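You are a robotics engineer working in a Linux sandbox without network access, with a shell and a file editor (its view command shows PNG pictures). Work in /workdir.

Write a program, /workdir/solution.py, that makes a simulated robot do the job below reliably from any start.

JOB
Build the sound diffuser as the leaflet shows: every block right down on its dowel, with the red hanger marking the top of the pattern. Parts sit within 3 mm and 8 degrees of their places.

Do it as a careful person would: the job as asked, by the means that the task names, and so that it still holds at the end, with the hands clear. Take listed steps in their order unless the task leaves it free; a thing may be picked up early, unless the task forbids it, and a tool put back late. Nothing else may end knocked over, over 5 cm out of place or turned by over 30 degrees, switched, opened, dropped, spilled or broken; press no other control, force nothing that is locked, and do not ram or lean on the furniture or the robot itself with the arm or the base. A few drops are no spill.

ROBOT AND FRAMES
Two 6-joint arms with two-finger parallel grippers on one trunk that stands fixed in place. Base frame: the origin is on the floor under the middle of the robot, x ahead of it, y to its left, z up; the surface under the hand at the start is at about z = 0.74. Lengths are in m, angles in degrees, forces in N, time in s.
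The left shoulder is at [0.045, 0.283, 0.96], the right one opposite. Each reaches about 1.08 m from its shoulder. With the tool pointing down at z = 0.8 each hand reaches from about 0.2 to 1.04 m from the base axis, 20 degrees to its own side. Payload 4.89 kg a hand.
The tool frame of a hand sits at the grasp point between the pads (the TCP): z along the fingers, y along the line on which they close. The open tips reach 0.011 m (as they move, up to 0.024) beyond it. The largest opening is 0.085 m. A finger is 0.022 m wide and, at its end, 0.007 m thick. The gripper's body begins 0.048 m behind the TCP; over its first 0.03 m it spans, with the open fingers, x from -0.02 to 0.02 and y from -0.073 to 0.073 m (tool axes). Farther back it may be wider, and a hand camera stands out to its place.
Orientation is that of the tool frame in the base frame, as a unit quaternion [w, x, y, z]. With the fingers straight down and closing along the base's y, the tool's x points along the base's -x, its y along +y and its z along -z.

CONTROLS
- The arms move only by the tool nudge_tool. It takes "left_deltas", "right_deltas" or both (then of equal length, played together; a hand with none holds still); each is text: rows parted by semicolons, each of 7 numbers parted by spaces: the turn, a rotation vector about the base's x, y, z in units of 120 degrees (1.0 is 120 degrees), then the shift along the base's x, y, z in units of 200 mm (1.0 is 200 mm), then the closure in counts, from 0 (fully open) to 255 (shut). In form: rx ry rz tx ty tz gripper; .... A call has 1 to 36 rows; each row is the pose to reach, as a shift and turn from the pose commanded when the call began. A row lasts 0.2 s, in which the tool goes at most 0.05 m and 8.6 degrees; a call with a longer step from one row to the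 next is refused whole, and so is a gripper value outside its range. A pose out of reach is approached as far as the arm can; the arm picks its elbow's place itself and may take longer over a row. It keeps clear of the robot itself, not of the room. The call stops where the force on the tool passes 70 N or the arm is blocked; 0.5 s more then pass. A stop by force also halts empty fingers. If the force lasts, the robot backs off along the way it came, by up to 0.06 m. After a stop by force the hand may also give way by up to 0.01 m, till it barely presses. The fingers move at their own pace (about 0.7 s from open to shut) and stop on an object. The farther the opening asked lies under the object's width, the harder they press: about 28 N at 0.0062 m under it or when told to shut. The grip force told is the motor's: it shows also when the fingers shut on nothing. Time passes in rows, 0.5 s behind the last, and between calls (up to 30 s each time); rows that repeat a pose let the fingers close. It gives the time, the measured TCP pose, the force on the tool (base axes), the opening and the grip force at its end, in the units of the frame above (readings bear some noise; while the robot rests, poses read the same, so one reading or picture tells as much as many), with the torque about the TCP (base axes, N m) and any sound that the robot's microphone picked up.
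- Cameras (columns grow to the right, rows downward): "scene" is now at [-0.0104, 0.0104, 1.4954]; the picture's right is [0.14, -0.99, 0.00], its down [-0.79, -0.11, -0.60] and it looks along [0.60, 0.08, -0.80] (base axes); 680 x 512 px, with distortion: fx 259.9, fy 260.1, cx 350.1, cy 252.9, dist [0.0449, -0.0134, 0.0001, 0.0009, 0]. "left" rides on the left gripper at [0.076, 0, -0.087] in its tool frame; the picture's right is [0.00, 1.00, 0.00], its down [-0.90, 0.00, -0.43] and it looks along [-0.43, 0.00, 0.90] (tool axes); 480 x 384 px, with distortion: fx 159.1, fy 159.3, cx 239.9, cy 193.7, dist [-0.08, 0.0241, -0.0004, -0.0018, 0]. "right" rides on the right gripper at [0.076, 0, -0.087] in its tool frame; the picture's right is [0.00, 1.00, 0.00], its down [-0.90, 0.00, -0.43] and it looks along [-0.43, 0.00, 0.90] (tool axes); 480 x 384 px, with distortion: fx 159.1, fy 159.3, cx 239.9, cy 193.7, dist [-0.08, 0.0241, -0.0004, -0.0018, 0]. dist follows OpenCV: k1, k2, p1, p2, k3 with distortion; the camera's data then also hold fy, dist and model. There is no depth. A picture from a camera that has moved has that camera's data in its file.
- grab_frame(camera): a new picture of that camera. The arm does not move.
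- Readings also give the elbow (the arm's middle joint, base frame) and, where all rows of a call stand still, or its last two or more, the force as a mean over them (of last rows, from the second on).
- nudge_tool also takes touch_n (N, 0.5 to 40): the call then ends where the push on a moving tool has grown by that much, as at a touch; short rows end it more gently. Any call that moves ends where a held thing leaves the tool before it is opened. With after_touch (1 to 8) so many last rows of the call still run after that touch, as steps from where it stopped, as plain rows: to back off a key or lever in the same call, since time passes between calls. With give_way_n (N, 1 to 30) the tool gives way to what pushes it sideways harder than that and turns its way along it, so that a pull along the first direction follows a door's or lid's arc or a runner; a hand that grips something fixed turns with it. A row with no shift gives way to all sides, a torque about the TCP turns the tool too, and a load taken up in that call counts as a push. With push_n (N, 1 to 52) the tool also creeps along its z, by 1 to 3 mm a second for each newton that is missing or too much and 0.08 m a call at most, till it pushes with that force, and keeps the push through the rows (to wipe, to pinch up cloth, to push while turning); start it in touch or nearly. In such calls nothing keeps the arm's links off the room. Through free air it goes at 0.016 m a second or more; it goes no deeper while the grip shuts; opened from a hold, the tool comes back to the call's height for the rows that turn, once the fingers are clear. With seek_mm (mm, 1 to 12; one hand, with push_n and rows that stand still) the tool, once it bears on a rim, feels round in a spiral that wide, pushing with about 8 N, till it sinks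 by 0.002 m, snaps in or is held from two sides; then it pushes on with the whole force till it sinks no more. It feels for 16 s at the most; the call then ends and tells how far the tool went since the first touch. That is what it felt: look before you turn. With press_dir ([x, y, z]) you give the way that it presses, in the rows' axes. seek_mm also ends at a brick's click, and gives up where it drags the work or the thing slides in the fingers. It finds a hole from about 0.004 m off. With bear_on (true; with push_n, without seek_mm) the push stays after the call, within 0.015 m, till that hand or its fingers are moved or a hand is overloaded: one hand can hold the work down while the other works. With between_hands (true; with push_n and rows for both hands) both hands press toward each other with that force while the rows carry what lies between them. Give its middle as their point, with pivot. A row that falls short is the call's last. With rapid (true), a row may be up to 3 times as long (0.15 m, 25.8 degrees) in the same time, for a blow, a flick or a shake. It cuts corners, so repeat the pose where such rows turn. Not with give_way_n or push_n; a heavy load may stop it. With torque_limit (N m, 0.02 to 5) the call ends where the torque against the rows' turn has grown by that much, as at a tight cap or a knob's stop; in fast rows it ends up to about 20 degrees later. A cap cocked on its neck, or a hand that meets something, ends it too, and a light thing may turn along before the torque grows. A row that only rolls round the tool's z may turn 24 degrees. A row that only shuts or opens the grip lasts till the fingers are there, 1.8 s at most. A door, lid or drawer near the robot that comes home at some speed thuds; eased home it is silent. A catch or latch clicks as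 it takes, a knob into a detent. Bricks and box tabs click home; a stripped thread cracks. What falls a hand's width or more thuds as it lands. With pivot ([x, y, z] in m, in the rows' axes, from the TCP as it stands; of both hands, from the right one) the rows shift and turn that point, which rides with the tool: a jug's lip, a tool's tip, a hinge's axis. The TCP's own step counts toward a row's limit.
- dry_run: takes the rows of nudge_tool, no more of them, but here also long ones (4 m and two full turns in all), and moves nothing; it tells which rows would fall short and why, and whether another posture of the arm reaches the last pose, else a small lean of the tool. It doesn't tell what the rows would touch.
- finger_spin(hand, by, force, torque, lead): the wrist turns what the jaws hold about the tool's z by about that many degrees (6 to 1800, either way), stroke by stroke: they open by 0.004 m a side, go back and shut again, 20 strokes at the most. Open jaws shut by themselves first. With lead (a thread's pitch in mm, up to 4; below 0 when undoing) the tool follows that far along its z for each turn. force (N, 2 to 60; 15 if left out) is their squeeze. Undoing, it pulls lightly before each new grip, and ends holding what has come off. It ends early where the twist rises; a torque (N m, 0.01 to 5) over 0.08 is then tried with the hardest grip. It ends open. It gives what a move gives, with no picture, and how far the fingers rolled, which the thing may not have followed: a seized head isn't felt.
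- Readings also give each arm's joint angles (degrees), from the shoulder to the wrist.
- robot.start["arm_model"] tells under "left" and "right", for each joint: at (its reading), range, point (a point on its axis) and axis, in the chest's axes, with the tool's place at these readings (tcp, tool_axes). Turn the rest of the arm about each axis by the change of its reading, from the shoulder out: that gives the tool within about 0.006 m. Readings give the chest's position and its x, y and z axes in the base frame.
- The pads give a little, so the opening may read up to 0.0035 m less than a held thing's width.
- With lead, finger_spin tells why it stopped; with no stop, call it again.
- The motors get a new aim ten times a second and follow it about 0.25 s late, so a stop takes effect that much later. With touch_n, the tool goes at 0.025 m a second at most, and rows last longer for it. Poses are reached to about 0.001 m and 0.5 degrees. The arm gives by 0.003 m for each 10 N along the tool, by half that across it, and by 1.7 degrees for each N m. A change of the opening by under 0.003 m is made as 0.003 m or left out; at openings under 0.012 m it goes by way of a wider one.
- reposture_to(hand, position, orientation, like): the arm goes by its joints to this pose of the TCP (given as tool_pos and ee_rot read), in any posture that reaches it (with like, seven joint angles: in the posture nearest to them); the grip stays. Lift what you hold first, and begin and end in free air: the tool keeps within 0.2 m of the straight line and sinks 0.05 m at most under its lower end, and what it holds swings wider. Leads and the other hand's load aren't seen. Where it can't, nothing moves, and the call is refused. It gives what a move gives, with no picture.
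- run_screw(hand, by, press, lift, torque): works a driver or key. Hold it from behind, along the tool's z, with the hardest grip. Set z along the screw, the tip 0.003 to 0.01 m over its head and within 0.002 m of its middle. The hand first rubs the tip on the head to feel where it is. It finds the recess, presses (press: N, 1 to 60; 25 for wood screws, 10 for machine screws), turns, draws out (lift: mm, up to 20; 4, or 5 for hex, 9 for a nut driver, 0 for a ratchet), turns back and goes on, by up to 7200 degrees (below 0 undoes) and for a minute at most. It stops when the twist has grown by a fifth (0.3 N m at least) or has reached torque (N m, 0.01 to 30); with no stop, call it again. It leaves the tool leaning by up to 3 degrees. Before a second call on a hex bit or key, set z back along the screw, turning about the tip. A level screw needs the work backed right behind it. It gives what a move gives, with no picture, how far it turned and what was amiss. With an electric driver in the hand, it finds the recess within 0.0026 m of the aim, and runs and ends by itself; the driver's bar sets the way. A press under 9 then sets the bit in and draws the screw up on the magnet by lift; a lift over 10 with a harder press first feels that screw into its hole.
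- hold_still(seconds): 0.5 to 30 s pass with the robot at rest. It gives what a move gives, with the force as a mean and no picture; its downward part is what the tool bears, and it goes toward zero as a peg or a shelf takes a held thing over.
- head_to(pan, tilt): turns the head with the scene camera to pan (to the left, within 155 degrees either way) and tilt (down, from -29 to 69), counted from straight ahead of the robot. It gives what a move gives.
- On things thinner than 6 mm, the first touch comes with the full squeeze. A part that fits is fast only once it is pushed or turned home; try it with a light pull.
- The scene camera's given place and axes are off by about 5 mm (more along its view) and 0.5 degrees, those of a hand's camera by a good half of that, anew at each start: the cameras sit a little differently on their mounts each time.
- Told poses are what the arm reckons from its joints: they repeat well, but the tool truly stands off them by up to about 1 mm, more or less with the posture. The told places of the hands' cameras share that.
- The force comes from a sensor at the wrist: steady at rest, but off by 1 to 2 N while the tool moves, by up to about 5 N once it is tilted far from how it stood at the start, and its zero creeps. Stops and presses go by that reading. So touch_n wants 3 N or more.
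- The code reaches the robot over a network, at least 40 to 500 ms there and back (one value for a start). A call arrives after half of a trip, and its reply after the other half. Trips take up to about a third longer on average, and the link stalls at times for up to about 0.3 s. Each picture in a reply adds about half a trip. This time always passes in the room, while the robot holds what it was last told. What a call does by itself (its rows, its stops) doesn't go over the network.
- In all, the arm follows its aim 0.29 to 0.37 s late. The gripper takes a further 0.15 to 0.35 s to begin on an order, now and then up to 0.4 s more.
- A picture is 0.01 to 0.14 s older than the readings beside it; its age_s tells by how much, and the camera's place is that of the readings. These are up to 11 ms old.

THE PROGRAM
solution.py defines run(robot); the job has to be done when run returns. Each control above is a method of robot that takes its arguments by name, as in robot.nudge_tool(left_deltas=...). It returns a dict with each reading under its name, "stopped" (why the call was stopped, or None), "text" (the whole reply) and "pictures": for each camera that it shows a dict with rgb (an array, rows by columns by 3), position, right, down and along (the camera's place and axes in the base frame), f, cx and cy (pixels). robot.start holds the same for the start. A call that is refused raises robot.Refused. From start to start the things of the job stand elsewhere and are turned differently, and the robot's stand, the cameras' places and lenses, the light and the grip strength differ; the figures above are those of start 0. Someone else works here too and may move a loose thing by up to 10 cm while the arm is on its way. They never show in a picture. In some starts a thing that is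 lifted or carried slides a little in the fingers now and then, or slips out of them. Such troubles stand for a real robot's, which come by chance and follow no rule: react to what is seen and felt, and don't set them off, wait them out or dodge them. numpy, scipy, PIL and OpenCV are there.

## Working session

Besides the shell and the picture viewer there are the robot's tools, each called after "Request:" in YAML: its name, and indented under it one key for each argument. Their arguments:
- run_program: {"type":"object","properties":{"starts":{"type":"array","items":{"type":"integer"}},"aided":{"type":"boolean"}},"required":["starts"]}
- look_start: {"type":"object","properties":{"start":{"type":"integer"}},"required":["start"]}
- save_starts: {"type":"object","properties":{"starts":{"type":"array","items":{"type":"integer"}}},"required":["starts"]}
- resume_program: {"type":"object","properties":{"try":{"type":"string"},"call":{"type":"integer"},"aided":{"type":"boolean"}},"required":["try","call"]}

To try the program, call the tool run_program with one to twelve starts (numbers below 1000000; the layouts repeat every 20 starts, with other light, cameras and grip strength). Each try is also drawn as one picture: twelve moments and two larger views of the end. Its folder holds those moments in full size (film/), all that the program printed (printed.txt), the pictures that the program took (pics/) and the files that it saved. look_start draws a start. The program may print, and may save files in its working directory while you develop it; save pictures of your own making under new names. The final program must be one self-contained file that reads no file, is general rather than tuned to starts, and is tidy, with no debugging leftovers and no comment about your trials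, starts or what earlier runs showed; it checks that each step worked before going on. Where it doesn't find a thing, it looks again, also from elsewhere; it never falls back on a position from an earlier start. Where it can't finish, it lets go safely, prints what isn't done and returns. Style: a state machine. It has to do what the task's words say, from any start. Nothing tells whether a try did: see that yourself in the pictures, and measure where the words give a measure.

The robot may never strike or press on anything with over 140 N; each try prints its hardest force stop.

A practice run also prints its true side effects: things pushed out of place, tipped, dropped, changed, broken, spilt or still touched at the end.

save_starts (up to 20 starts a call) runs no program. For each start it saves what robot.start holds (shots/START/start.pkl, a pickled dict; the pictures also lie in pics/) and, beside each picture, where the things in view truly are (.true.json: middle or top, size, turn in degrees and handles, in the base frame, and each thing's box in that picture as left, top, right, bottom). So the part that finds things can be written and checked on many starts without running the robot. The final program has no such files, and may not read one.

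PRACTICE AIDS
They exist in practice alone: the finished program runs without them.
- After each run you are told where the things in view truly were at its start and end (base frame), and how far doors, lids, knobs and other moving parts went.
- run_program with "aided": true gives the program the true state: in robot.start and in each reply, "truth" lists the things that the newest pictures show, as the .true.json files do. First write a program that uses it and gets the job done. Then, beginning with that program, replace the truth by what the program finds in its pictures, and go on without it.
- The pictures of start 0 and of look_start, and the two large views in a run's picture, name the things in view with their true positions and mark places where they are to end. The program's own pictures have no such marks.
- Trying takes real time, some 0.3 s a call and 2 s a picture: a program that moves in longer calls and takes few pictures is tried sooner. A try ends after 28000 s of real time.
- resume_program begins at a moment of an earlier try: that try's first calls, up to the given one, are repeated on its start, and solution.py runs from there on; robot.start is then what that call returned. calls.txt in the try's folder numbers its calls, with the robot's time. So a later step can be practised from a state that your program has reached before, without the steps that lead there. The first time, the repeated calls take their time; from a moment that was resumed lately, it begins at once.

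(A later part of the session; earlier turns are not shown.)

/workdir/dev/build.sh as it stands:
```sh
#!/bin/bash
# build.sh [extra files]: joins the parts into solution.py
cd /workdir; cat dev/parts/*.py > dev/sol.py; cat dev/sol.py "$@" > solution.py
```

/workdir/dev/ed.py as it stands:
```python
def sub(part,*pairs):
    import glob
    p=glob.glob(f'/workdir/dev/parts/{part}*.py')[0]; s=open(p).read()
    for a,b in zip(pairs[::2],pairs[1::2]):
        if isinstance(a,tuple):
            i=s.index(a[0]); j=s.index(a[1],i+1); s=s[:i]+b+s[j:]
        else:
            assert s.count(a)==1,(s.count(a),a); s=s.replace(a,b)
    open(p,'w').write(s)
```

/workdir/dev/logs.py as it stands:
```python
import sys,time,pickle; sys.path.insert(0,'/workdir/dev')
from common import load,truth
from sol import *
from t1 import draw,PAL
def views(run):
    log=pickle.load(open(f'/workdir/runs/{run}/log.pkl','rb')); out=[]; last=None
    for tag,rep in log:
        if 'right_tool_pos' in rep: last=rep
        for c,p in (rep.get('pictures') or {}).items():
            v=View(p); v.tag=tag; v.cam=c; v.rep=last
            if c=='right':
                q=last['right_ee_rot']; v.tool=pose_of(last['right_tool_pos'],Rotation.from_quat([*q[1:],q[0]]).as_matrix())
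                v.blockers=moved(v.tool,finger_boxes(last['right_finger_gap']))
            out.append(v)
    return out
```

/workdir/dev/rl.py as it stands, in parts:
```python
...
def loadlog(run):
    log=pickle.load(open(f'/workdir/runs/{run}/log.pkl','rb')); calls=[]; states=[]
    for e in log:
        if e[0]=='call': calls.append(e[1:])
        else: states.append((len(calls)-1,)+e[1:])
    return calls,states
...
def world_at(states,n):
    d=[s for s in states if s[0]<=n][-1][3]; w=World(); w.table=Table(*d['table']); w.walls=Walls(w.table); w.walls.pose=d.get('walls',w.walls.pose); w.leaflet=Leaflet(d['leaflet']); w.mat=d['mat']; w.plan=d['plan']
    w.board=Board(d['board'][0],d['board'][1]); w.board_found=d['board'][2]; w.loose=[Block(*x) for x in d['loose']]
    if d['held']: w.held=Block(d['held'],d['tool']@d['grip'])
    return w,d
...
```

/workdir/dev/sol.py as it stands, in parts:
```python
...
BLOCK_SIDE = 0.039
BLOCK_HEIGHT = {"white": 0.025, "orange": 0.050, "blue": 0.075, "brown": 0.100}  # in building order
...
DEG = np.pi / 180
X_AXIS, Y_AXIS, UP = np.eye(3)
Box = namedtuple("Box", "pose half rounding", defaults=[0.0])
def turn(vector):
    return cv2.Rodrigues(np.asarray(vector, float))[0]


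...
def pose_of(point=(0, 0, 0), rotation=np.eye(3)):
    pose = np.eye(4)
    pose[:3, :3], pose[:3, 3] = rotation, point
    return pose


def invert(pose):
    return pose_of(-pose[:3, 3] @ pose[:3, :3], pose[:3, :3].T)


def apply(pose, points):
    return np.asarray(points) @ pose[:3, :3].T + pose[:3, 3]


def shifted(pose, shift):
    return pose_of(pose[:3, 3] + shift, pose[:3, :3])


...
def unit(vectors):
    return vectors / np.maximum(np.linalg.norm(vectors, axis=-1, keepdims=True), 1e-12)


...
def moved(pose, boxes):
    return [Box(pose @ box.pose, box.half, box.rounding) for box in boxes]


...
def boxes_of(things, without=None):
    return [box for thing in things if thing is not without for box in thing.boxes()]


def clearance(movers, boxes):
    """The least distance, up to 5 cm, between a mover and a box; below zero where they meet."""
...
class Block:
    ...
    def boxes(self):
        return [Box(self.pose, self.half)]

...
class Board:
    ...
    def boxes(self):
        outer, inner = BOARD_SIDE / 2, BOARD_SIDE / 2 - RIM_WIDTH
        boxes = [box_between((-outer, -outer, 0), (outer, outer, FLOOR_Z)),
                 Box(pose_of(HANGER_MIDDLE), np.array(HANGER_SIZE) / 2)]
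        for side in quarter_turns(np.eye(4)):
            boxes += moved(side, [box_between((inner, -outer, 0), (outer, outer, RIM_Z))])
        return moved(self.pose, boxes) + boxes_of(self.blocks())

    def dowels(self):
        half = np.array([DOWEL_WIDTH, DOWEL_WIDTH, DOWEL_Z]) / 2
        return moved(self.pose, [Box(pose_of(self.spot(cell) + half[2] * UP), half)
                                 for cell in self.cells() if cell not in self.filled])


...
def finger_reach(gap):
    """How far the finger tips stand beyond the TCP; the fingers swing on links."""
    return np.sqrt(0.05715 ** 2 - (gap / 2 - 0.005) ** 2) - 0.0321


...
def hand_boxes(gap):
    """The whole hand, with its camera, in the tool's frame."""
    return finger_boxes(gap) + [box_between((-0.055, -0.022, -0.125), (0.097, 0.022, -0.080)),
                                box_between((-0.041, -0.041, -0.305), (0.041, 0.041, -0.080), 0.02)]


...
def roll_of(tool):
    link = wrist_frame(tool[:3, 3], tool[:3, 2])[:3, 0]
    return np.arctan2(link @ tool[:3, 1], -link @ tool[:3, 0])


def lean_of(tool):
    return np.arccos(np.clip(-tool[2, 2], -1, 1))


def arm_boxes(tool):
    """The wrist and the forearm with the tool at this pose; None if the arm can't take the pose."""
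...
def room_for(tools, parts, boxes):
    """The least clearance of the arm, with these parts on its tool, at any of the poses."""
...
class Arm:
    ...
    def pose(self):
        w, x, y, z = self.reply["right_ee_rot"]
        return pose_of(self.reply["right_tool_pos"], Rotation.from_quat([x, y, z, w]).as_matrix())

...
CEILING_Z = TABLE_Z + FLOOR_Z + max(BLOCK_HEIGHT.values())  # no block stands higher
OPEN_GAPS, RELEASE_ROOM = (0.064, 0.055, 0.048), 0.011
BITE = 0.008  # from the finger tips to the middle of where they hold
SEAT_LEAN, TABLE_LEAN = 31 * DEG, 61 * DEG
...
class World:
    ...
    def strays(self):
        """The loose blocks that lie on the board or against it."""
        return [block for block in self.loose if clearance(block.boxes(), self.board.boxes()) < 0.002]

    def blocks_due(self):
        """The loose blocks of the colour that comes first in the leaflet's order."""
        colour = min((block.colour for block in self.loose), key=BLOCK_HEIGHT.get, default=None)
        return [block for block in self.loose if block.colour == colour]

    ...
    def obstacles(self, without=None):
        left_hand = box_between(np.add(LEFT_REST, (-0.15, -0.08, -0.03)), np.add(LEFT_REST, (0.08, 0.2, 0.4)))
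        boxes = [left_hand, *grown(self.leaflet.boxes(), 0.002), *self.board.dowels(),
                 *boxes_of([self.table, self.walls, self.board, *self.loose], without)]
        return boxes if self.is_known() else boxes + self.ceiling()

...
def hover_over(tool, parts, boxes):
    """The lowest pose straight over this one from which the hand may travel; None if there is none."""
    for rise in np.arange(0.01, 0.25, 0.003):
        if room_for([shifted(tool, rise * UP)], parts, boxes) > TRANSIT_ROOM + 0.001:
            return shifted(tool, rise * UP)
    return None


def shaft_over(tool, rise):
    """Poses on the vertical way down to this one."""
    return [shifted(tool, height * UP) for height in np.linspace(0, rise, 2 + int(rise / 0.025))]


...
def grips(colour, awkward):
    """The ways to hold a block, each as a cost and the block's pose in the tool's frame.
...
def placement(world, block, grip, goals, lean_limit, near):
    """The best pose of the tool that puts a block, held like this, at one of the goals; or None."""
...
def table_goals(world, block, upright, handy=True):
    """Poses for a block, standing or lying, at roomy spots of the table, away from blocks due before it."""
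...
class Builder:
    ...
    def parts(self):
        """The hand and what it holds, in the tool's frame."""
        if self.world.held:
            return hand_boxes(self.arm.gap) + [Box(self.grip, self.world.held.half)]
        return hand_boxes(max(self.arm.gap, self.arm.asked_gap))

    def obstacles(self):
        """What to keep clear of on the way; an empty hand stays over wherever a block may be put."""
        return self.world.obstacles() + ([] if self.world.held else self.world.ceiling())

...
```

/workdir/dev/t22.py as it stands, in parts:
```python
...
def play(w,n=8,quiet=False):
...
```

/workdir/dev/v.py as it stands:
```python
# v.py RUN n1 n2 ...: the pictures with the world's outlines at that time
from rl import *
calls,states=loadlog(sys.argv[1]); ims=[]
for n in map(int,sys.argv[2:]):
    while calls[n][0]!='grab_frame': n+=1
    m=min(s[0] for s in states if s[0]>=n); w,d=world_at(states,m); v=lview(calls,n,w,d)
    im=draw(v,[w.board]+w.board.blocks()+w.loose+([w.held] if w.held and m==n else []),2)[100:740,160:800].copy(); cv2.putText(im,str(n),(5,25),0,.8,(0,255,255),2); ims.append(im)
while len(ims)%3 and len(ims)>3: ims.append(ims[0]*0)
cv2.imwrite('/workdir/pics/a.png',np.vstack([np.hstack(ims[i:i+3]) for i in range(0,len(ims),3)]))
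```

```bash
cd /workdir/dev; cat > t23.py <<'E'
from t22 import *
def why(w,b):
    print(b.colour,b.pose[:3,3].round(3),b.pose[:3,2].round(2),'in board',apply(invert(w.board.pose),b.pose[:3,3]).round(3),'in leaflet',apply(invert(w.leaflet.pose),b.pose[:3,3]).round(3),'stray',b in w.strays())
    rows=[]
    for cost,g in grips(b.colour,True):
        t=b.pose@invert(g)
        if lean_of(t)<TABLE_LEAN and abs(t[2,1])<.75:
            sh=shaft_over(t,max(CEILING_Z+.05-t[2,3],.05)); H=hand_boxes(.048)
            r=[room_for(sh,H,x)*1e3 for x in (w.obstacles(b),w.leaflet.boxes(),w.board.boxes()+w.board.dowels(),boxes_of(w.loose,b),w.table.boxes(),b.boxes())]
            rows.append((r,cost,lean_of(t)/DEG,lean_of(g)/DEG,roll_of(t)/DEG))
    rows.sort(key=lambda x:-min(x[0][0],x[0][-1]))
    for r in rows[:8]: print('   all/leaf/board/loose/table/self',np.round(r[0],1),np.round(r[1:],1))
if __name__=='__main__':
    calls,states=loadlog('011_start19'); w,d=world_at(states,179); play(w); why(w,w.blocks_due()[0])
    calls,states=loadlog('011_start17')
    for n in (210,227,233,239,246):
        w,d=world_at(states,n); s=w.strays()
        if s: why(w,s[0]); print(n,play(w,3))
E
python t23.py; python v.py 011_start19 153; cp ../pics/a.png ../pics/b.png;  python v.py 011_start17 226 232; python -c "
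import cv2,numpy as np
cv2.imwrite('/workdir/pics/a.png',np.hstack([cv2.imread('/workdir/pics/b.png'),cv2.imread('/workdir/pics/a.png')]))"
```

```text
orange [ 0.69  -0.095  0.759] [-0.76 -0.65 -0.01] in board [0.115 0.064 0.02 ] in leaflet [ 0.128 -0.075  0.156] stray True
   all/leaf/board/loose/table/self [-1.5 50.  -1.5 17.5 -1.5 -2.6] [  0.7  28.9  90.  143.7]
   all/leaf/board/loose/table/self [-1.6 50.  -1.6 15.9 -1.6 -2.6] [  0.7  28.9  90.  -36.8]
   all/leaf/board/loose/table/self [-2.5 50.  -2.5 19.9 -2.5 -2.6] [  0.7  29.6  97.5 142.7]
   all/leaf/board/loose/table/self [-2.5 50.  -2.5 19.9 -2.5 -2.6] [  0.7  29.6  97.5 -37.3]
   all/leaf/board/loose/table/self [-2.8 50.  -2.8 15.9 -2.8 -2.6] [  0.7  29.9  82.5 144.6]
   all/leaf/board/loose/table/self [-2.8 50.  -2.8 15.9 -2.8 -2.6] [  0.7  29.9  82.5 -35.4]
   all/leaf/board/loose/table/self [-3.4 50.  -3.4 43.  21.8  4.5] [  0.4  22.  112.5 161.4]
   all/leaf/board/loose/table/self [-3.4 50.  -3.4 43.  21.8  4.5] [  0.4  22.  112.5 -18.6]
orange [0.657 0.002 0.787] [ 0.63  0.77 -0.02] in board [0.077 0.027 0.048] in leaflet [ 0.049 -0.036  0.145] stray True
   all/leaf/board/loose/table/self [-0.1 50.  -0.1 50.  34.1  4.5] [ 0.4 41.2 60.   1.2]
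   all/leaf/board/loose/table/self [-0.9 50.  -0.9 50.  34.4  4.5] [ 0.4 36.3 67.5 -3.5]
   all/leaf/board/loose/table/self [-1.1 50.  -1.1 22.1 33.7 -0.7] [  0.4  13.3  90.  -22.1]
   all/leaf/board/loose/table/self [-1.8 50.  -1.8 23.1 33.5 -0.7] [  0.4  13.3  90.  158.2]
   all/leaf/board/loose/table/self [-1.8 50.  -1.8 27.7 32.2 -2. ] [  0.4  15.8  82.5 -19.1]
   all/leaf/board/loose/table/self [-1.8 50.  -1.8 27.7 32.2 -2. ] [  0.4  15.8  82.5 160.9]
   all/leaf/board/loose/table/self [-1.5 50.  -1.5 18.6 32.8 -2. ] [  0.4  14.6  97.5 155.4]
   all/leaf/board/loose/table/self [-1.5 50.  -1.5 18.6 32.8 -2. ] [  0.4  14.6  97.5 -24.6]
210 (False, ['bl^[ 0.55 -0.18] l0/0', 'NOJOB'], 7.563904523849487)
orange [0.657 0.002 0.787] [ 0.65  0.76 -0.02] in board [0.077 0.027 0.048] in leaflet [ 0.049 -0.036  0.145] stray True
   all/leaf/board/loose/table/self [-0.1 50.  -0.1 50.  33.7  4.5] [ 0.4 41.6 60.   2.4]
   all/leaf/board/loose/table/self [-0.9 50.  -0.9 50.  33.4 -0.8] [  0.4  13.9  90.  -20.9]
   all/leaf/board/loose/table/self [-1.1 50.  -1.1 50.  34.1  4.5] [ 0.4 36.8 67.5 -2.2]
   all/leaf/board/loose/table/self [-1.4 50.  -1.4 50.  33.2 -0.8] [  0.4  13.9  90.  159.4]
   all/leaf/board/loose/table/self [-1.4 50.  -1.4 50.  31.9 -2.1] [  0.4  16.3  82.5 -17.9]
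   all/leaf/board/loose/table/self [-1.4 50.  -1.4 50.  31.9 -2.1] [  0.4  16.3  82.5 162.1]
   all/leaf/board/loose/table/self [-1.7 50.  -1.7 50.  32.6 -2.1] [  0.4  15.1  97.5 -23.5]
   all/leaf/board/loose/table/self [-1.7 50.  -1.7 50.  32.6 -2.1] [  0.4  15.1  97.5 156.5]
246 (False, ['NOJOB'], 4.704114198684692)
```

View /workdir/pics/a.png

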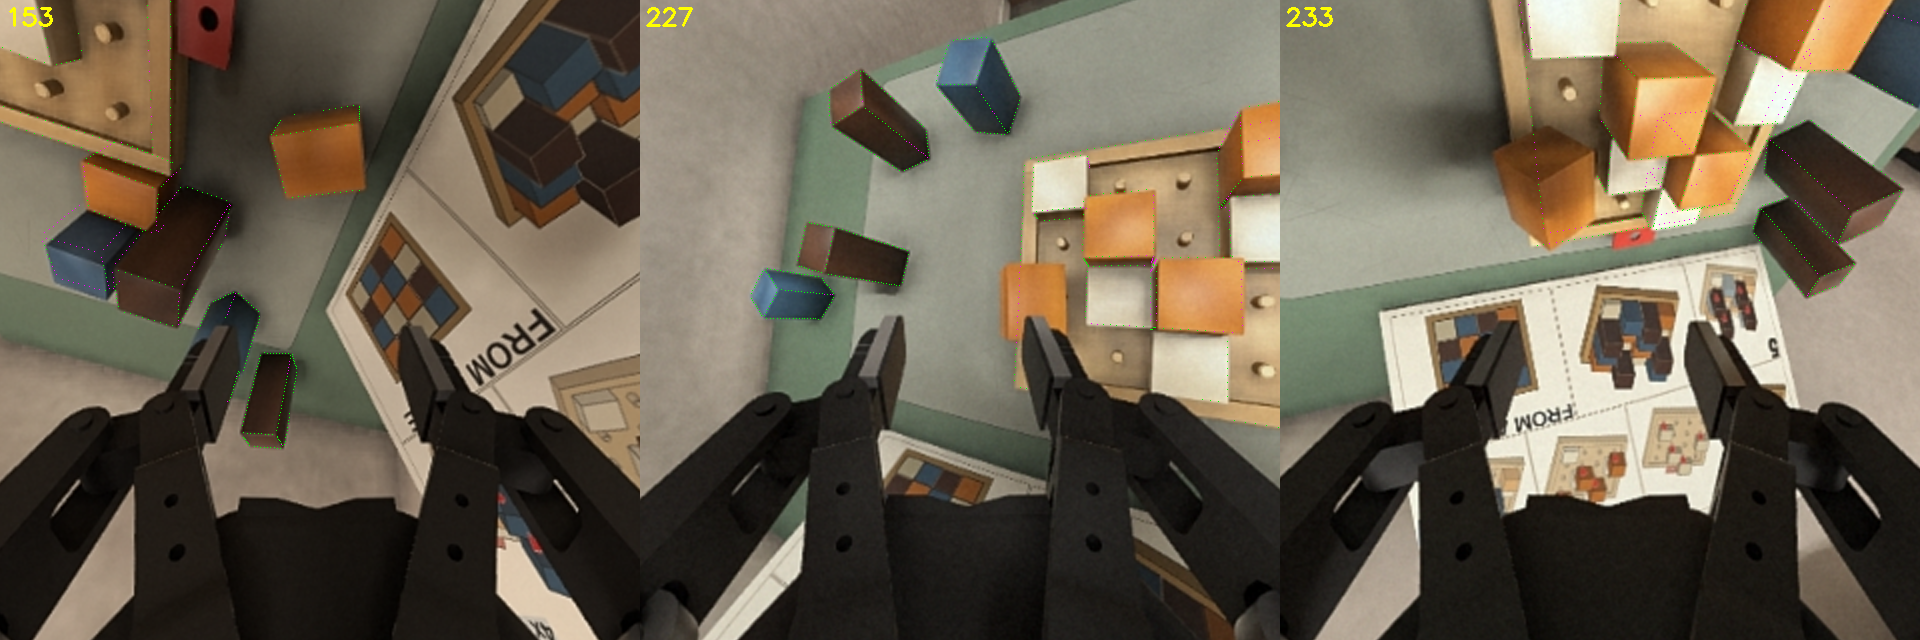

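```bash
cd /workdir/dev; python - <<'E'
from ed import sub
sub('5',('@lru_cache(maxsize=None)\ndef grips','def opening_for'),'''@lru_cache(maxsize=None)
def grips(colour, awkward):
    """The ways to hold a block, each as a cost and the block's pose in the tool's frame.

    The plain ways take it well in by two sides. The awkward ways also take it by two corners, by
    its two ends, or with the very tips of the fingers.
    """
    top = BLOCK_HEIGHT[colour] / 2
    depth = min(0.020, top + 0.0005)
    ways = []
    for yaw, tilt in itertools.product(range(0, 360, 15), np.arange(-180, 180, 7.5) * DEG):
        rotation = turn(yaw * DEG * UP) @ turn((np.pi + tilt) * Y_AXIS)
        along, steep, flat = rotation[:, 2], abs(np.cos(tilt)), abs(np.sin(tilt))
        end = -np.sign(along[2]) * UP
        near_end = (top - depth + BITE * steep + 0.011 * flat) * end
        skew = 0.8 * abs(np.sin(2 * yaw * DEG))
        ways += [(skew, near_end / 3, rotation)] if flat > 0.45 else []
        ways += [(skew, near_end, rotation)] if steep > 0.55 else []
        if yaw % 90 == 0:
            surface = top * end * (steep > 0.2) - BLOCK_SIDE / 2 * unit(along * (1, 1, 0)) * (flat > 0.2)
            bites = (0.013, 0.007) if min(steep, flat) > 0.2 else (0.010, 0.002)
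            ways += [(cost, surface + bite * along, rotation) for cost, bite in zip((0.2, 0.4), bites)]
    for yaw, side, back in itertools.product(range(0, 360, 15), (-90, 90), (0, 0.009, 0.017)):
        rotation = turn(yaw * DEG * UP) @ turn(side * DEG * X_AXIS)
        ways += [(0.3 + 15 * back, -back * rotation[:, 2], rotation)] if 2 * top < OPEN_GAPS[0] else []
    return [(cost, invert(pose_of(bite - (finger_reach(BLOCK_SIDE) - BITE) * rotation[:, 2], rotation)))
            for cost, bite, rotation in ways if awkward or cost < 0.01]


''')
E
./build.sh dev/rec.py; python - <<'E'
from t23 import *
print(len(grips('white',False)),len(grips('white',True)))
calls,states=loadlog('011_start19'); w,d=world_at(states,179); print(play(w,12))
calls,states=loadlog('011_start17')
for n in (210,233,246):
    w,d=world_at(states,n); s=w.strays()
    if s: why(w,s[0]); print(n,play(w,6))
E
```

```text
256 2064
(True, ['or-[ 0.68 -0.25] l0/0', 'or^[ 0.68 -0.25] l45/45', 'seat', 'br^[ 0.68 -0.25] l0/0', 'or-[ 0.82 -0.25] l1/0', 'or^[ 0.78 -0.29] l45/45', 'seat'], 10.695395469665527)
orange [0.657 0.002 0.787] [ 0.63  0.77 -0.02] in board [0.077 0.027 0.048] in leaflet [ 0.049 -0.036  0.145] stray True
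   all/leaf/board/loose/table/self [ 0.5 50.   0.5 37.8 42.1  4.5] [  0.4  28.2  90.  162. ]
   all/leaf/board/loose/table/self [ 0.5 50.   0.5 37.8 42.1  4.5] [  0.4  28.2  90.  -18. ]
   all/leaf/board/loose/table/self [-0.1 50.  -0.1 50.  34.1  4.5] [ 0.4 41.2 60.   1.2]
   all/leaf/board/loose/table/self [-0.2 50.  -0.2 37.2 41.3  4.5] [  0.4  28.8  97.5 157.6]
   all/leaf/board/loose/table/self [-0.2 50.  -0.2 37.2 41.3  4.5] [  0.4  28.8  97.5 -22.4]
   all/leaf/board/loose/table/self [-0.7 50.  -0.7 38.4 40.9  4.5] [  0.4  29.5  82.5 166.7]
   all/leaf/board/loose/table/self [-0.7 50.  -0.7 38.4 40.9  4.5] [  0.4  29.5  82.5 -13.3]
   all/leaf/board/loose/table/self [-0.9 50.  -0.9 50.  34.4  4.5] [ 0.4 36.3 67.5 -3.5]
210 (True, ['or-[ 0.51 -0.13] l13/15', 'or^[ 0.51 -0.13] l38/52', 'seat'], 1.5225775241851807)
orange [0.657 0.002 0.787] [ 0.65  0.76 -0.02] in board [0.077 0.027 0.048] in leaflet [ 0.049 -0.036  0.145] stray True
   all/leaf/board/loose/table/self [ 0.1 50.   0.1 50.  41.7  4.5] [  0.4  28.8  90.  -16.7]
   all/leaf/board/loose/table/self [ 0.1 50.   0.1 50.  41.7  4.5] [  0.4  28.8  90.  163.3]
   all/leaf/board/loose/table/self [-0.1 50.  -0.1 50.  33.7  4.5] [ 0.4 41.6 60.   2.4]
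   all/leaf/board/loose/table/self [-0.6 50.  -0.6 50.  41.   4.5] [  0.4  29.4  97.5 158.8]
   all/leaf/board/loose/table/self [-0.6 50.  -0.6 50.  41.   4.5] [  0.4  29.4  97.5 -21.2]
   all/leaf/board/loose/table/self [-0.9 50.  -0.9 50.  33.4 -0.8] [  0.4  13.9  90.  -20.9]
   all/leaf/board/loose/table/self [ 2.  50.   2.  17.6 46.5 -1. ] [ 0.6 43.8 90.  76. ]
   all/leaf/board/loose/table/self [ 2.  50.   2.  50.  46.5 -1. ] [   0.6   43.8   90.  -104. ]
246 (True, ['or-[ 0.75 -0.03] l14/15', 'or^[ 0.75 -0.03] l45/45', 'seat'], 1.2866182327270508)
```

Request:
run_program:
  starts: [28,26,29,24,23,27]
  aided: true

```text
start 28: the program ran to its end; ended at 444 s after 227 calls; force stops 0; side effects: none; picture: runs/012_start28/film.png
truly, at the start (base frame, m): diffuser board middle [0.644, 0.017, 0.756], turned -45.0 degrees; diffuser block middle [0.477, -0.063, 0.752], turned 6.0 degrees; diffuser block middle [0.727, -0.305, 0.752], turned -51.0 degrees; diffuser block middle [0.557, -0.115, 0.752], turned 111.0 degrees; diffuser block middle [0.368, 0.06, 0.752], turned 98.0 degrees; diffuser block middle [0.686, -0.247, 0.765], turned 163.0 degrees; diffuser block middle [0.396, 0.155, 0.765], turned 160.0 degrees; diffuser block middle [0.815, -0.146, 0.765], turned -71.0 degrees; diffuser block middle [0.52, 0.265, 0.765], turned 115.0 degrees; diffuser block middle [0.476, 0.087, 0.777], turned -151.0 degrees; diffuser block middle [0.763, -0.09, 0.777], turned 179.0 degrees; diffuser block middle [0.964, -0.148, 0.777], turned -15.0 degrees; diffuser block middle [0.6, 0.317, 0.777], turned 77.0 degrees; diffuser block middle [0.541, 0.125, 0.79], turned -72.0 degrees; diffuser block middle [0.602, 0.188, 0.79], turned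 -56.0 degrees; diffuser block middle [0.837, -0.067, 0.79], turned 64.0 degrees
truly, at the end (base frame, m): diffuser board middle [0.644, 0.017, 0.756], turned -45.0 degrees; diffuser block middle [0.662, 0.007, 0.772], turned 44.0 degrees; diffuser block middle [0.634, -0.078, 0.772], turned -46.0 degrees; diffuser block middle [0.663, 0.064, 0.772], turned 134.0 degrees; diffuser block middle [0.578, 0.036, 0.772], turned 44.0 degrees; diffuser block middle [0.719, 0.006, 0.785], turned -135.0 degrees; diffuser block middle [0.634, 0.035, 0.785], turned 135.0 degrees; diffuser block middle [0.55, 0.008, 0.785], turned -45.0 degrees; diffuser block middle [0.634, -0.021, 0.785], turned 135.0 degrees; diffuser block middle [0.635, 0.092, 0.797], turned -135.0 degrees; diffuser block middle [0.691, -0.021, 0.797], turned -136.0 degrees; diffuser block middle [0.606, -0.05, 0.797], turned 45.0 degrees; diffuser block middle [0.606, 0.007, 0.797], turned 44.0 degrees; diffuser block middle [0.607, 0.064, 0.81], turned -45.0 degrees; diffuser block middle [0.691, 0.035, 0.81], turned -45.0 degrees; diffuser block middle [0.662, -0.049, 0.81], turned 44.0 degrees
Not done: no block is right down on the dowels (row, column) [(3, 1)]. [' r\n  File "solution.py", line 1845, in set_down\n    self.count("set a block down", 60)\n    ~~~~~~~~~~^^^^^^^^^^^^^^^^^^^^^^^^\n  File "solution.py", line 1544, in count\n    raise Stuck(f"could not {what}")\n<run_path>.Stuck: could not set a block down\n'] real 486s calls 228

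start 26: the program ran to its end; ended at 556 s after 250 calls; force stops 0; side effects: none; picture: runs/012_start26/film.png
truly, at the start (base frame, m): diffuser board middle [0.601, -0.069, 0.756], turned -48.0 degrees; diffuser block middle [0.39, 0.011, 0.752], turned -46.0 degrees; diffuser block middle [0.694, -0.397, 0.752], turned 109.0 degrees; diffuser block middle [0.689, -0.227, 0.752], turned 83.0 degrees; diffuser block middle [0.306, 0.043, 0.752], turned 117.0 degrees; diffuser block middle [0.641, -0.304, 0.765], turned -33.0 degrees; diffuser block middle [0.372, 0.117, 0.765], turned -32.0 degrees; diffuser block middle [0.74, -0.331, 0.765], turned -99.0 degrees; diffuser block middle [0.424, 0.179, 0.765], turned -80.0 degrees; diffuser block middle [0.451, -0.015, 0.777], turned -41.0 degrees; diffuser block middle [0.816, -0.193, 0.777], turned -162.0 degrees; diffuser block middle [0.772, -0.266, 0.777], turned 139.0 degrees; diffuser block middle [0.541, 0.164, 0.777], turned 33.0 degrees; diffuser block middle [0.484, 0.087, 0.79], turned -111.0 degrees; diffuser block middle [0.637, 0.143, 0.79], turned -41.0 degrees; diffuser block middle [0.812, -0.079, 0.79], turned -177.0 degrees
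truly, at the end (base frame, m): diffuser board middle [0.601, -0.071, 0.756], turned -47.0 degrees; diffuser block middle [0.587, -0.165, 0.772], turned -47.0 degrees; diffuser block middle [0.535, -0.05, 0.772], turned 132.0 degrees; diffuser block middle [0.618, -0.081, 0.772], turned 43.0 degrees; diffuser block middle [0.621, -0.025, 0.772], turned 132.0 degrees; diffuser block middle [0.592, -0.052, 0.785], turned -47.0 degrees; diffuser block middle [0.675, -0.084, 0.785], turned -48.0 degrees; diffuser block middle [0.506, -0.077, 0.785], turned -48.0 degrees; diffuser block middle [0.589, -0.109, 0.785], turned -137.0 degrees; diffuser block middle [0.562, -0.079, 0.797], turned -47.0 degrees; diffuser block middle [0.645, -0.111, 0.797], turned -136.0 degrees; diffuser block middle [0.56, -0.136, 0.797], turned 133.0 degrees; diffuser block middle [0.594, 0.004, 0.797], turned 42.0 degrees; diffuser block middle [0.616, -0.138, 0.81], turned -137.0 degrees; diffuser block middle [0.565, -0.023, 0.81], turned -47.0 degrees; diffuser block middle [0.648, -0.055, 0.81], turned -137.0 degrees
Done: all blocks are on their dowels. [] real 670s calls 251

start 29: the program ran to its end; ended at 577 s after 244 calls; force stops 0; side effects: none; picture: runs/012_start29/film.png
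truly, at the start (base frame, m): diffuser board middle [0.63, 0.009, 0.756], turned -42.0 degrees; diffuser block middle [0.359, -0.058, 0.752], turned 122.0 degrees; diffuser block middle [0.665, -0.361, 0.752], turned 154.0 degrees; diffuser block middle [0.627, -0.285, 0.752], turned -93.0 degrees; diffuser block middle [0.322, 0.036, 0.752], turned -36.0 degrees; diffuser block middle [0.584, -0.174, 0.765], turned -24.0 degrees; diffuser block middle [0.411, -0.015, 0.765], turned 52.0 degrees; diffuser block middle [0.733, -0.309, 0.765], turned 91.0 degrees; diffuser block middle [0.433, 0.163, 0.765], turned -55.0 degrees; diffuser block middle [0.503, -0.153, 0.777], turned 109.0 degrees; diffuser block middle [0.739, -0.112, 0.777], turned -67.0 degrees; diffuser block middle [0.797, -0.195, 0.777], turned -15.0 degrees; diffuser block middle [0.359, 0.143, 0.777], turned -16.0 degrees; diffuser block middle [0.5, 0.109, 0.79], turned -134.0 degrees; diffuser block middle [0.555, 0.148, 0.79], turned -124.0 degrees; diffuser block middle [0.8, -0.07, 0.79], turned -64.0 degrees
truly, at the end (base frame, m): diffuser board middle [0.63, 0.008, 0.756], turned -42.0 degrees; diffuser block middle [0.646, 0.055, 0.772], turned 139.0 degrees; diffuser block middle [0.626, -0.087, 0.772], turned 138.0 degrees; diffuser block middle [0.649, -0.001, 0.772], turned -42.0 degrees; diffuser block middle [0.563, 0.022, 0.772], turned -42.0 degrees; diffuser block middle [0.623, -0.031, 0.785], turned -42.0 degrees; diffuser block middle [0.619, 0.025, 0.785], turned 49.0 degrees; diffuser block middle [0.705, 0.002, 0.785], turned 139.0 degrees; diffuser block middle [0.536, -0.008, 0.785], turned -42.0 degrees; diffuser block middle [0.616, 0.082, 0.797], turned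 139.0 degrees; diffuser block middle [0.679, -0.027, 0.797], turned -42.0 degrees; diffuser block middle [0.592, -0.004, 0.797], turned 49.0 degrees; diffuser block middle [0.596, -0.061, 0.797], turned -41.0 degrees; diffuser block middle [0.676, 0.029, 0.81], turned -132.0 degrees; diffuser block middle [0.652, -0.057, 0.81], turned -132.0 degrees; diffuser block middle [0.589, 0.052, 0.81], turned -42.0 degrees
Done: all blocks are on their dowels. [] real 675s calls 245

start 24: the program ran to its end; ended at 535 s after 261 calls; force stops 0; side effects: none; picture: runs/012_start24/film.png
truly, at the start (base frame, m): diffuser board middle [0.647, 0.014, 0.756], turned -47.0 degrees; diffuser block middle [0.49, -0.055, 0.752], turned 170.0 degrees; diffuser block middle [0.713, -0.253, 0.752], turned -41.0 degrees; diffuser block middle [0.596, -0.18, 0.752], turned -20.0 degrees; diffuser block middle [0.35, 0.012, 0.752], turned 29.0 degrees; diffuser block middle [0.606, -0.273, 0.765], turned 155.0 degrees; diffuser block middle [0.389, 0.108, 0.765], turned -75.0 degrees; diffuser block middle [0.758, -0.324, 0.765], turned -83.0 degrees; diffuser block middle [0.429, 0.159, 0.765], turned -54.0 degrees; diffuser block middle [0.437, 0.054, 0.777], turned -72.0 degrees; diffuser block middle [0.739, -0.142, 0.777], turned -27.0 degrees; diffuser block middle [0.861, -0.205, 0.777], turned -170.0 degrees; diffuser block middle [0.471, 0.205, 0.777], turned 57.0 degrees; diffuser block middle [0.476, 0.106, 0.79], turned -49.0 degrees; diffuser block middle [0.572, 0.15, 0.79], turned -137.0 degrees; diffuser block middle [0.807, -0.04, 0.79], turned 85.0 degrees
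truly, at the end (base frame, m): diffuser board middle [0.648, 0.014, 0.756], turned -47.0 degrees; diffuser block middle [0.666, 0.003, 0.772], turned 133.0 degrees; diffuser block middle [0.582, 0.035, 0.772], turned -47.0 degrees; diffuser block middle [0.634, -0.081, 0.772], turned -48.0 degrees; diffuser block middle [0.668, 0.059, 0.772], turned 43.0 degrees; diffuser block middle [0.639, 0.032, 0.785], turned -137.0 degrees; diffuser block middle [0.637, -0.024, 0.785], turned -138.0 degrees; diffuser block middle [0.722, 0.001, 0.785], turned -47.0 degrees; diffuser block middle [0.553, 0.007, 0.785], turned -47.0 degrees; diffuser block middle [0.609, 0.005, 0.797], turned -47.0 degrees; diffuser block middle [0.607, -0.051, 0.797], turned -47.0 degrees; diffuser block middle [0.641, 0.089, 0.797], turned -137.0 degrees; diffuser block middle [0.693, -0.026, 0.797], turned 43.0 degrees; diffuser block middle [0.695, 0.03, 0.81], turned -47.0 degrees; diffuser block middle [0.611, 0.061, 0.81], turned -137.0 degrees; diffuser block middle [0.664, -0.054, 0.81], turned 133.0 degrees
Done: all blocks are on their dowels. [] real 544s calls 262

start 23: the program ran to its end; ended at 480 s after 242 calls; force stops 0; side effects: none; picture: runs/012_start23/film.png
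truly, at the start (base frame, m): diffuser board middle [0.765, -0.005, 0.756], turned -41.0 degrees; diffuser block middle [0.518, -0.062, 0.752], turned 21.0 degrees; diffuser block middle [0.766, -0.309, 0.752], turned -25.0 degrees; diffuser block middle [0.911, -0.163, 0.752], turned -50.0 degrees; diffuser block middle [0.534, 0.105, 0.752], turned -77.0 degrees; diffuser block middle [0.653, -0.194, 0.765], turned -5.0 degrees; diffuser block middle [0.498, 0.042, 0.765], turned 124.0 degrees; diffuser block middle [0.881, -0.29, 0.765], turned 135.0 degrees; diffuser block middle [0.59, 0.169, 0.765], turned -168.0 degrees; diffuser block middle [0.573, 0.012, 0.777], turned -157.0 degrees; diffuser block middle [0.836, -0.14, 0.777], turned -77.0 degrees; diffuser block middle [0.93, -0.237, 0.777], turned -66.0 degrees; diffuser block middle [0.644, 0.223, 0.777], turned -141.0 degrees; diffuser block middle [0.652, 0.085, 0.79], turned -51.0 degrees; diffuser block middle [0.699, 0.187, 0.79], turned -64.0 degrees; diffuser block middle [0.915, -0.074, 0.79], turned 36.0 degrees
truly, at the end (base frame, m): diffuser board middle [0.765, -0.005, 0.756], turned -42.0 degrees; diffuser block middle [0.78, 0.043, 0.772], turned 49.0 degrees; diffuser block middle [0.784, -0.013, 0.772], turned -41.0 degrees; diffuser block middle [0.698, 0.01, 0.772], turned -42.0 degrees; diffuser block middle [0.76, -0.1, 0.772], turned -132.0 degrees; diffuser block middle [0.84, -0.01, 0.785], turned 48.0 degrees; diffuser block middle [0.754, 0.013, 0.785], turned 139.0 degrees; diffuser block middle [0.671, -0.02, 0.785], turned 139.0 degrees; diffuser block middle [0.757, -0.043, 0.785], turned 139.0 degrees; diffuser block middle [0.75, 0.07, 0.797], turned -131.0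 degrees; diffuser block middle [0.814, -0.04, 0.797], turned -41.0 degrees; diffuser block middle [0.727, -0.017, 0.797], turned -41.0 degrees; diffuser block middle [0.731, -0.073, 0.797], turned -131.0 degrees; diffuser block middle [0.724, 0.04, 0.81], turned -41.0 degrees; diffuser block middle [0.81, 0.017, 0.81], turned -41.0 degrees; diffuser block middle [0.787, -0.07, 0.81], turned 48.0 degrees
Done: all blocks are on their dowels. [] real 494s calls 243

start 27: the program ran to its end; ended at 514 s after 252 calls; force stops 0; side effects: none; picture: runs/012_start27/film.png
truly, at the start (base frame, m): diffuser board middle [0.674, -0.043, 0.756], turned -44.0 degrees; diffuser block middle [0.468, -0.077, 0.752], turned 123.0 degrees; diffuser block middle [0.638, -0.241, 0.752], turned -22.0 degrees; diffuser block middle [0.763, -0.159, 0.752], turned -16.0 degrees; diffuser block middle [0.376, 0.032, 0.752], turned 36.0 degrees; diffuser block middle [0.766, -0.247, 0.765], turned 138.0 degrees; diffuser block middle [0.454, 0.055, 0.765], turned -13.0 degrees; diffuser block middle [0.865, -0.287, 0.765], turned -11.0 degrees; diffuser block middle [0.533, 0.194, 0.765], turned -113.0 degrees; diffuser block middle [0.516, 0.013, 0.777], turned -128.0 degrees; diffuser block middle [0.824, -0.108, 0.777], turned 102.0 degrees; diffuser block middle [0.863, -0.173, 0.777], turned 19.0 degrees; diffuser block middle [0.587, 0.244, 0.777], turned 147.0 degrees; diffuser block middle [0.561, 0.11, 0.79], turned -45.0 degrees; diffuser block middle [0.622, 0.149, 0.79], turned 113.0 degrees; diffuser block middle [0.878, -0.053, 0.79], turned -31.0 degrees
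truly, at the end (base frame, m): diffuser board middle [0.674, -0.043, 0.756], turned -44.0 degrees; diffuser block middle [0.693, -0.052, 0.772], turned 136.0 degrees; diffuser block middle [0.608, -0.025, 0.772], turned -44.0 degrees; diffuser block middle [0.666, -0.138, 0.772], turned -44.0 degrees; diffuser block middle [0.691, 0.004, 0.772], turned 46.0 degrees; diffuser block middle [0.664, -0.025, 0.785], turned 136.0 degrees; diffuser block middle [0.665, -0.081, 0.785], turned -44.0 degrees; diffuser block middle [0.749, -0.051, 0.785], turned 46.0 degrees; diffuser block middle [0.58, -0.054, 0.785], turned -134.0 degrees; diffuser block middle [0.722, -0.079, 0.797], turned -134.0 degrees; diffuser block middle [0.636, -0.053, 0.797], turned 136.0 degrees; diffuser block middle [0.637, -0.11, 0.797], turned 46.0 degrees; diffuser block middle [0.663, 0.032, 0.797], turned 136.0 degrees; diffuser block middle [0.72, -0.023, 0.81], turned -43.0 degrees; diffuser block middle [0.635, 0.003, 0.81], turned 136.0 degrees; diffuser block middle [0.694, -0.109, 0.81], turned -44.0 degrees
Done: all blocks are on their dowels. [] real 555s calls 253
```

```bash
cd /workdir/dev; python story.py 012_start28 200 | cut -c1-400; cat ../runs/012_start28/out.txt | head -20; for s in 26 29 24 23 27; do echo == $s; python story.py 012_start$s | grep -v "A G C I:T!\?T!P R $" | cut -c1-200; done
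```

```text
193 br(0.542 0.125 0.790 z1.00 e1 t0)>(1, 0) l0 A G C I:TT!P R 
206 br(0.838 -0.068 0.790 z1.00 e1 t0)>(2, 3) l0 A G C I:T!T!P R 
219 br(1.032 -0.032 0.790 z1.00 e315 t0)>T l45 A G C D C D C D C D C D C D C D C D C D C D C D C D C D C D C D C D C D C D C D C D C D C D C D C D C D C D C D C D C D C D C D C D C D C D C D C D C D C D C D C D C D C D C D C D C D C D C D C D C D C D C D C D C D C D C D C D C D C D C D C D C D FINISH D FINISH:T! 
Stopped: could not set a block down.
Not done: no block is right down on the dowels (row, column) [(3, 1)].
Traceback (most recent call last):
  File "solution.py", line 1954, in g
    r = f(); return r
  File "solution.py", line 1845, in set_down
    self.count("set a block down", 60)
    ~~~~~~~~~~^^^^^^^^^^^^^^^^^^^^^^^^
  File "solution.py", line 1544, in count
    raise Stuck(f"could not {what}")
<run_path>.Stuck: could not set a block down

Traceback (most recent call last):
  File "solution.py", line 1954, in g
    r = f(); return r
  File "solution.py", line 1845, in set_down
    self.count("set a block down", 60)
    ~~~~~~~~~~^^^^^^^^^^^^^^^^^^^^^^^^
  File "solution.py", line 1544, in count
    raise Stuck(f"could not {what}")
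== 26
FIND_SCENE CALIBRATE:PPPP SURVEY:PP READ_LEAFLET 
17 wh(0.691 -0.228 0.752 z1.00 e2 t0)>(0, 1) l0 A G:T SURVEY 
115 or(0.742 -0.332 0.765 z1.00 e2 t0)>(3, 0) l0 A G C I:T!T!PS!P R 
169 bl(0.773 -0.267 0.778 z1.00 e1 t0)>(3, 2) l0 A G C I:T!PS!P R 
183 br(0.814 -0.079 0.790 z1.00 e2 t0)>(0, 2) l0 A G C I:T!PSP C I:T!T!P R 
228 br(0.950 -0.017 0.790 z1.00 e283 t0)>(3, 1) l30 A G C I:T!PSP R 
242 INSPECT:PPP 
249 FINISH 
== 29
FIND_SCENE CALIBRATE:PPPP SURVEY:PP READ_LEAFLET 
160 bl(0.360 0.143 0.778 z1.00 e1 t0)>(3, 2) l0 A G C I:T!T!PS!P R 
214 br(0.920 -0.049 0.790 z1.00 e221 t0)>(3, 1) l15 A G C I:T!PSP C I:T!PSP R 
234 INSPECT:PPP 
242 FINISH 
== 24
FIND_SCENE CALIBRATE:PPPP SURVEY:PPP READ_LEAFLET 
110 or(0.430 0.159 0.765 z1.00 e1 t0)>T l53 A G C D:PT! R 
186 br(0.476 0.105 0.790 z1.00 e1 t0)>(0, 2) l0 A G C:! DROP SURVEY br(0.478 0.104 0.790 z1.00 e1 t0) 
195 INSPECT:PPP 
254 INSPECT:PPP 
260 FINISH 
== 23
FIND_SCENE CALIBRATE:PPPP SURVEY:PP READ_LEAFLET 
30 wh(0.767 -0.310 0.752 z1.00 e1 t0)>(1, 2) l0 A G C I:T!T!PS!P R 
123 bl(0.836 -0.140 0.777 z1.00 e1 t0)>(0, 0) l0 A G:T SURVEY bl(0.819 -0.199 0.778 z1.00 e1 t0) 
234 INSPECT:PPP 
241 FINISH 
== 27
FIND_SCENE CALIBRATE:PPPP SURVEY:PP READ_LEAFLET READ_LEAFLET 
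32 wh(0.467 -0.077 0.753 z1.00 e2 t0)>(1, 2) l0 A G C I:T!T!P C I:T!T!P R 
50 wh(0.637 -0.241 0.752 z1.00 e1 t0)>(2, 0) l0 A G:T SURVEY wh(0.580 -0.189 0.753 z1.00 e1 t0) 
83 or(0.865 -0.287 0.765 z1.00 e0 t0)>(0, 3) l0 A G C I:TTP R 
122 or(0.531 0.195 0.765 z1.00 e2 t0)>(3, 0) l0 A G C I:TTP R 
148 bl(0.515 0.013 0.778 z1.00 e1 t0)>(1, 3) l0 A G C I:TTP R 
226 br(0.931 -0.116 0.790 z1.00 e193 t0)>(3, 1) l8 A G C I:T!T!P C I:T!T!P R 
244 INSPECT:PPP 
251 FINISH 
```

```bash
cd /workdir/dev; cat t7.py; for a in "26 115 128" "26 169 200" "26 228 242" "29 160 173" "29 214 234" "23 30 44" "27 32 50" "27 226 244"; do set -- $a; echo == $a; python t7.py 012_start$1 $2 $3 | cut -c1-220; done
```

```text
from rl import *
calls,states=loadlog(sys.argv[1]); a,z=(int(x) for x in sys.argv[2:4]) if len(sys.argv)>2 else (0,10**6)
for i,(n,s,nx,d) in enumerate(states):
    if s=='CARRY' and nx=='INSERT' and a<=n<=z:
        b=Board(d['board'][0]); col=d['held']; g=d['grip']; out=[]
        for k in range(n,states[i+1][0]+1):
            r=calls[k][2]
            if calls[k][0]=='grab_frame':
                tb=[t for t in r.get('truth',[]) if 'board' in t['name']]
                if tb:
                    T=Board(pose_of([*(np.array(tb[0]['centre'])-turn(tb[0]['yaw']*DEG*UP)@[0,.014,0])[:2],.74],turn(tb[0]['yaw']*DEG*UP))); se=T.seat(d['cell'],col)
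                    t=min(r['truth'],key=lambda t:np.linalg.norm(t['centre']-se[:3,3]))
                    out.append('true %s t%s'%((apply(invert(se),t['centre'])*1e3).round(),t['tilt']))
                continue
            t=tpose(r); bl=t@g; seat=b.seat(d['cell'],col)
            e=apply(invert(seat),apply(bl,[0,0,-BLOCK_HEIGHT[col]/2]))+[0,0,BLOCK_HEIGHT[col]/2]
            out.append('%s'%((e*1e3).round(1))+(' '+r['stopped'][-90:] if 'seek_mm' in calls[k][1] and r['stopped'] else ''))
        e=states[i+1][3]
        print(n,col[:2],d['cell'],'grip',(g[:3,3]*1e3).round(1),'>',(e['grip'][:3,3]*1e3).round(1),' | '.join(out),'bmove',(step_between(b.pose,e['board'][0])*[1e3,1e3,1e3,57,57,57]).round(1)[[0,1,2,5]])
== 26 115 128
122 or (3, 0) grip [ 0.7 -0.  28. ] > [ 0.7 -0.  27.7] true [ 2.  0. 40.] t0 | [ 0.2  0.3 12. ] | [-0.1  0.3 11.6] | true [ 2.  0. 11.] t0 | [-0.7 -0.4 -0. ] ank and bears again, or is held from two sides; the commanded 
== 26 169 200
176 bl (3, 2) grip [-0.4  0.  40.7] > [-0.4 -0.  40.4] true [  0.  40. -12.] t0 | [ 0.1  0.4 49.4] | true [  0.  40. -12.] t0 | [ 1.  -1.   0.7] ank and bears again, or is held from two sides; the commanded pose is now t
190 br (0, 2) grip [ 0.6 -0.  53.7] > [ 0.6 -0.  53.5] true [ 40.  -1. -25.] t0 | [ 1.   0.3 50.1] | true [ 40.  -1. -25.] t0 | [ 2.5  1.6 49.7] | true [ 40.  -1. -25.] t0 bmove [-0.2  0.2  0.2 -0. ]
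196 br (0, 2) grip [ 0.9 -0.  53.6] > [ 0.7 -0.  53.7] true [ 40.  -1. -25.] t0 | [-0.6  0.3 11.4] | [-1.   0.4  0.1] | true [ 0. -1.  0.] t0 bmove [ 0.2 -0.1  0.2  0.1]
== 26 228 242
235 br (3, 1) grip [20.7 -0.  51.9] > [20.  -0.  50.8] true [ 39.  -1. -13.] t0 | [ 0.7 -0.7 74.2] | true [ 40.  -0. -12.] t0 | [-1.   0.8 -0.4] | true [ 40.  -0. -13.] t0 bmove [-0.3  0.1  0.3  0.2]
== 29 160 173
167 bl (3, 2) grip [-0.  -0.  40.3] > [-0.  -0.  40.2] true [  0.  41. -12.] t0 | [-0.6  0.5 11.7] | [-0.6  0.5 11.3] | true [ 0.  1. 11.] t0 | [-0.2 -1.   0.7] ank and bears again, or is held from two sides; the command
== 29 214 234
221 br (3, 1) grip [11.6 -0.  53.5] > [11.5 -0.  53.7] true [  1.  40. -13.] t0 | [ 0.2 -0.  75.5] | true [  1.  40. -13.] t0 | [-1.   2.7 75.1] | true [ -0.  40. -13.] t0 bmove [-0.1 -0.5  0.1 -0. ]
227 br (3, 1) grip [11.4 -0.  53.7] > [13.2 -0.  52.2] true [ -0.  40. -13.] t0 | [-0.2 -0.1 74.9] | true [ -0.  40. -13.] t0 | [-0.5  1.1  0.3] | true [ -0.  40. -12.] t0 bmove [ 0.1 -0.4  0.1 -0.1]
== 23 30 44
37 wh (1, 2) grip [ 1.   0.  23.2] > [ 1.1  0.  23.3] true [-20.  -6. -16.] t0 | [ 0.5  0.4 11.6] | [ 0.4  0.4 11.4] | true [ 0. -0. 11.] t0 | [-0.7  0.2  0.3] ank and bears again, or is held from two sides; the commande
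== 27 32 50
39 wh (1, 2) grip [-0.2  0.  23.5] > [ 2.9 -0.  16.3] true [-20.  -6. -16.] t0 | [ 0.1  0.8 11. ] | [ 0.2  0.8 10.1] | true [-0.  1. 11.] t0 bmove [-0.3  0.5  0.1  0.1]
44 wh (1, 2) grip [-0.   0.  22.7] > [-0.6  0.  23.3] true [-20.  -6. -16.] t0 | [ 0.2  0.1 11.7] | [0.4 0.1 0.6] | true [-0.  1. -0.] t0 bmove [-0.2 -0.   0.1  0. ]
== 27 226 244
233 br (3, 1) grip [ 5.1  0.  54.5] > [ 7.5  0.  57.2] true [ 40.   0. -13.] t0 | [ 0.2 -0.   0.8] | [ 0.6 -0.1 -0.5] | true [ 40.   0. -13.] t0 bmove [-0.2  0.3  0.1  0.1]
238 br (3, 1) grip [ 5.2  0.  52.7] > [ 5.2  0.  52.4] true [ 40.   0. -13.] t0 | [ 0.8 -0.7 11.9] | [0.4 0.1 0.1] | true [ 40.   0. -13.] t0 bmove [-0.3 -0.5  0.2  0.2]
```

```bash
cd /workdir/dev; cat > t24.py <<'E'
from rl import *
calls,states=loadlog('012_start28')
s=[s for s in states if s[1]=='GRASP'][-1]; d=s[3]; w,_=world_at(states,s[0]); print(s[0],d['tool'].round(3),d['grip'].round(3),lean_of(d['tool'])/DEG,roll_of(d['tool'])/DEG)
b=w.held; g=d['grip']; t=d['tool']; parts=hand_boxes(.039)+[Box(g,b.half)]
p=placement(w,b,g,table_goals(w,b,True),TABLE_LEAN,t); print(p.round(3),roll_of(p)/DEG)
h=hover_over(p,parts,w.obstacles()); print(h is not None and h[:3,3])
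for z in np.arange(0,.25,.02):
    u=shifted(t,z*UP); A=arm_boxes(u)
    print('%.2f'%z,A is not None and [round(1e3*room_for([u],parts,x),1) for x in (w.obstacles(),w.leaflet.boxes(),w.walls.boxes())], round(1e3*clearance(moved(u,parts[-1:]),w.walls.boxes()),1), round(1e3*clearance(moved(u,parts[-1:]),w.leaflet.boxes()),1))
print([(n,c[0],c[2].get('stopped'),c[2].get('right_tool_pos'),c[2].get('right_finger_gap')) for n,c in enumerate(calls) if n>218])
E
python t24.py; python v.py 012_start28 220 223
```

```text
224 [[-0.396 -0.828  0.397  1.025]
 [-0.584  0.561  0.587 -0.04 ]
 [-0.709  0.    -0.706  0.844]
 [ 0.     0.     0.     1.   ]] [[ 0.     0.706 -0.709  0.03 ]
 [ 1.     0.     0.     0.   ]
 [ 0.    -0.709 -0.706  0.047]
 [ 0.     0.     0.     1.   ]] 45.12567357355635 -39.197353667138074
[[-0.353 -0.866  0.354  0.78 ]
 [-0.611  0.5    0.614 -0.169]
 [-0.709  0.    -0.706  0.844]
 [ 0.     0.     0.     1.   ]] -54.02108763928254
[ 0.78042897 -0.16920571  0.86000683]
0.00 [np.float64(0.4), np.float64(14.5), np.float64(1.2)] 50.0 37.8
0.02 [np.float64(1.2), np.float64(16.9), np.float64(1.2)] 50.0 38.0
0.04 [np.float64(1.2), np.float64(18.0), np.float64(1.2)] 50.0 38.2
0.06 [np.float64(1.2), np.float64(25.4), np.float64(1.2)] 50.0 38.4
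0.08 False 50.0 38.7
0.10 False 50.0 38.9
0.12 False 50.0 39.1
0.14 False 50.0 39.3
0.16 False 50.0 39.5
0.18 False 50.0 39.7
0.20 False 50.0 40.0
0.22 False 50.0 40.2
0.24 False 50.0 40.4
[(219, 'grab_frame', None, None, None), (220, 'nudge_tool', None, [1.0242, -0.0396, 0.8987], 0.0552), (221, 'grab_frame', None, None, None), (222, 'nudge_tool', None, [1.0248, -0.0398, 0.8441], 0.0552), (223, 'nudge_tool', None, [1.0248, -0.0399, 0.8444], 0.0392), (224, 'grab_frame', None, None, None), (225, 'nudge_tool', "stopped in row 3 (right hand): the force on the tool changed by as much as was asked; the commanded pose now lies on the row's line, as far along as the tool got", [1.0248, -0.0398, 0.8443], 0.0392), (226, 'nudge_tool', None, [1.0248, -0.0398, 0.8443], 0.0501), (227, 'nudge_tool', None, [1.0247, -0.0402, 0.9098], 0.0501)]
```

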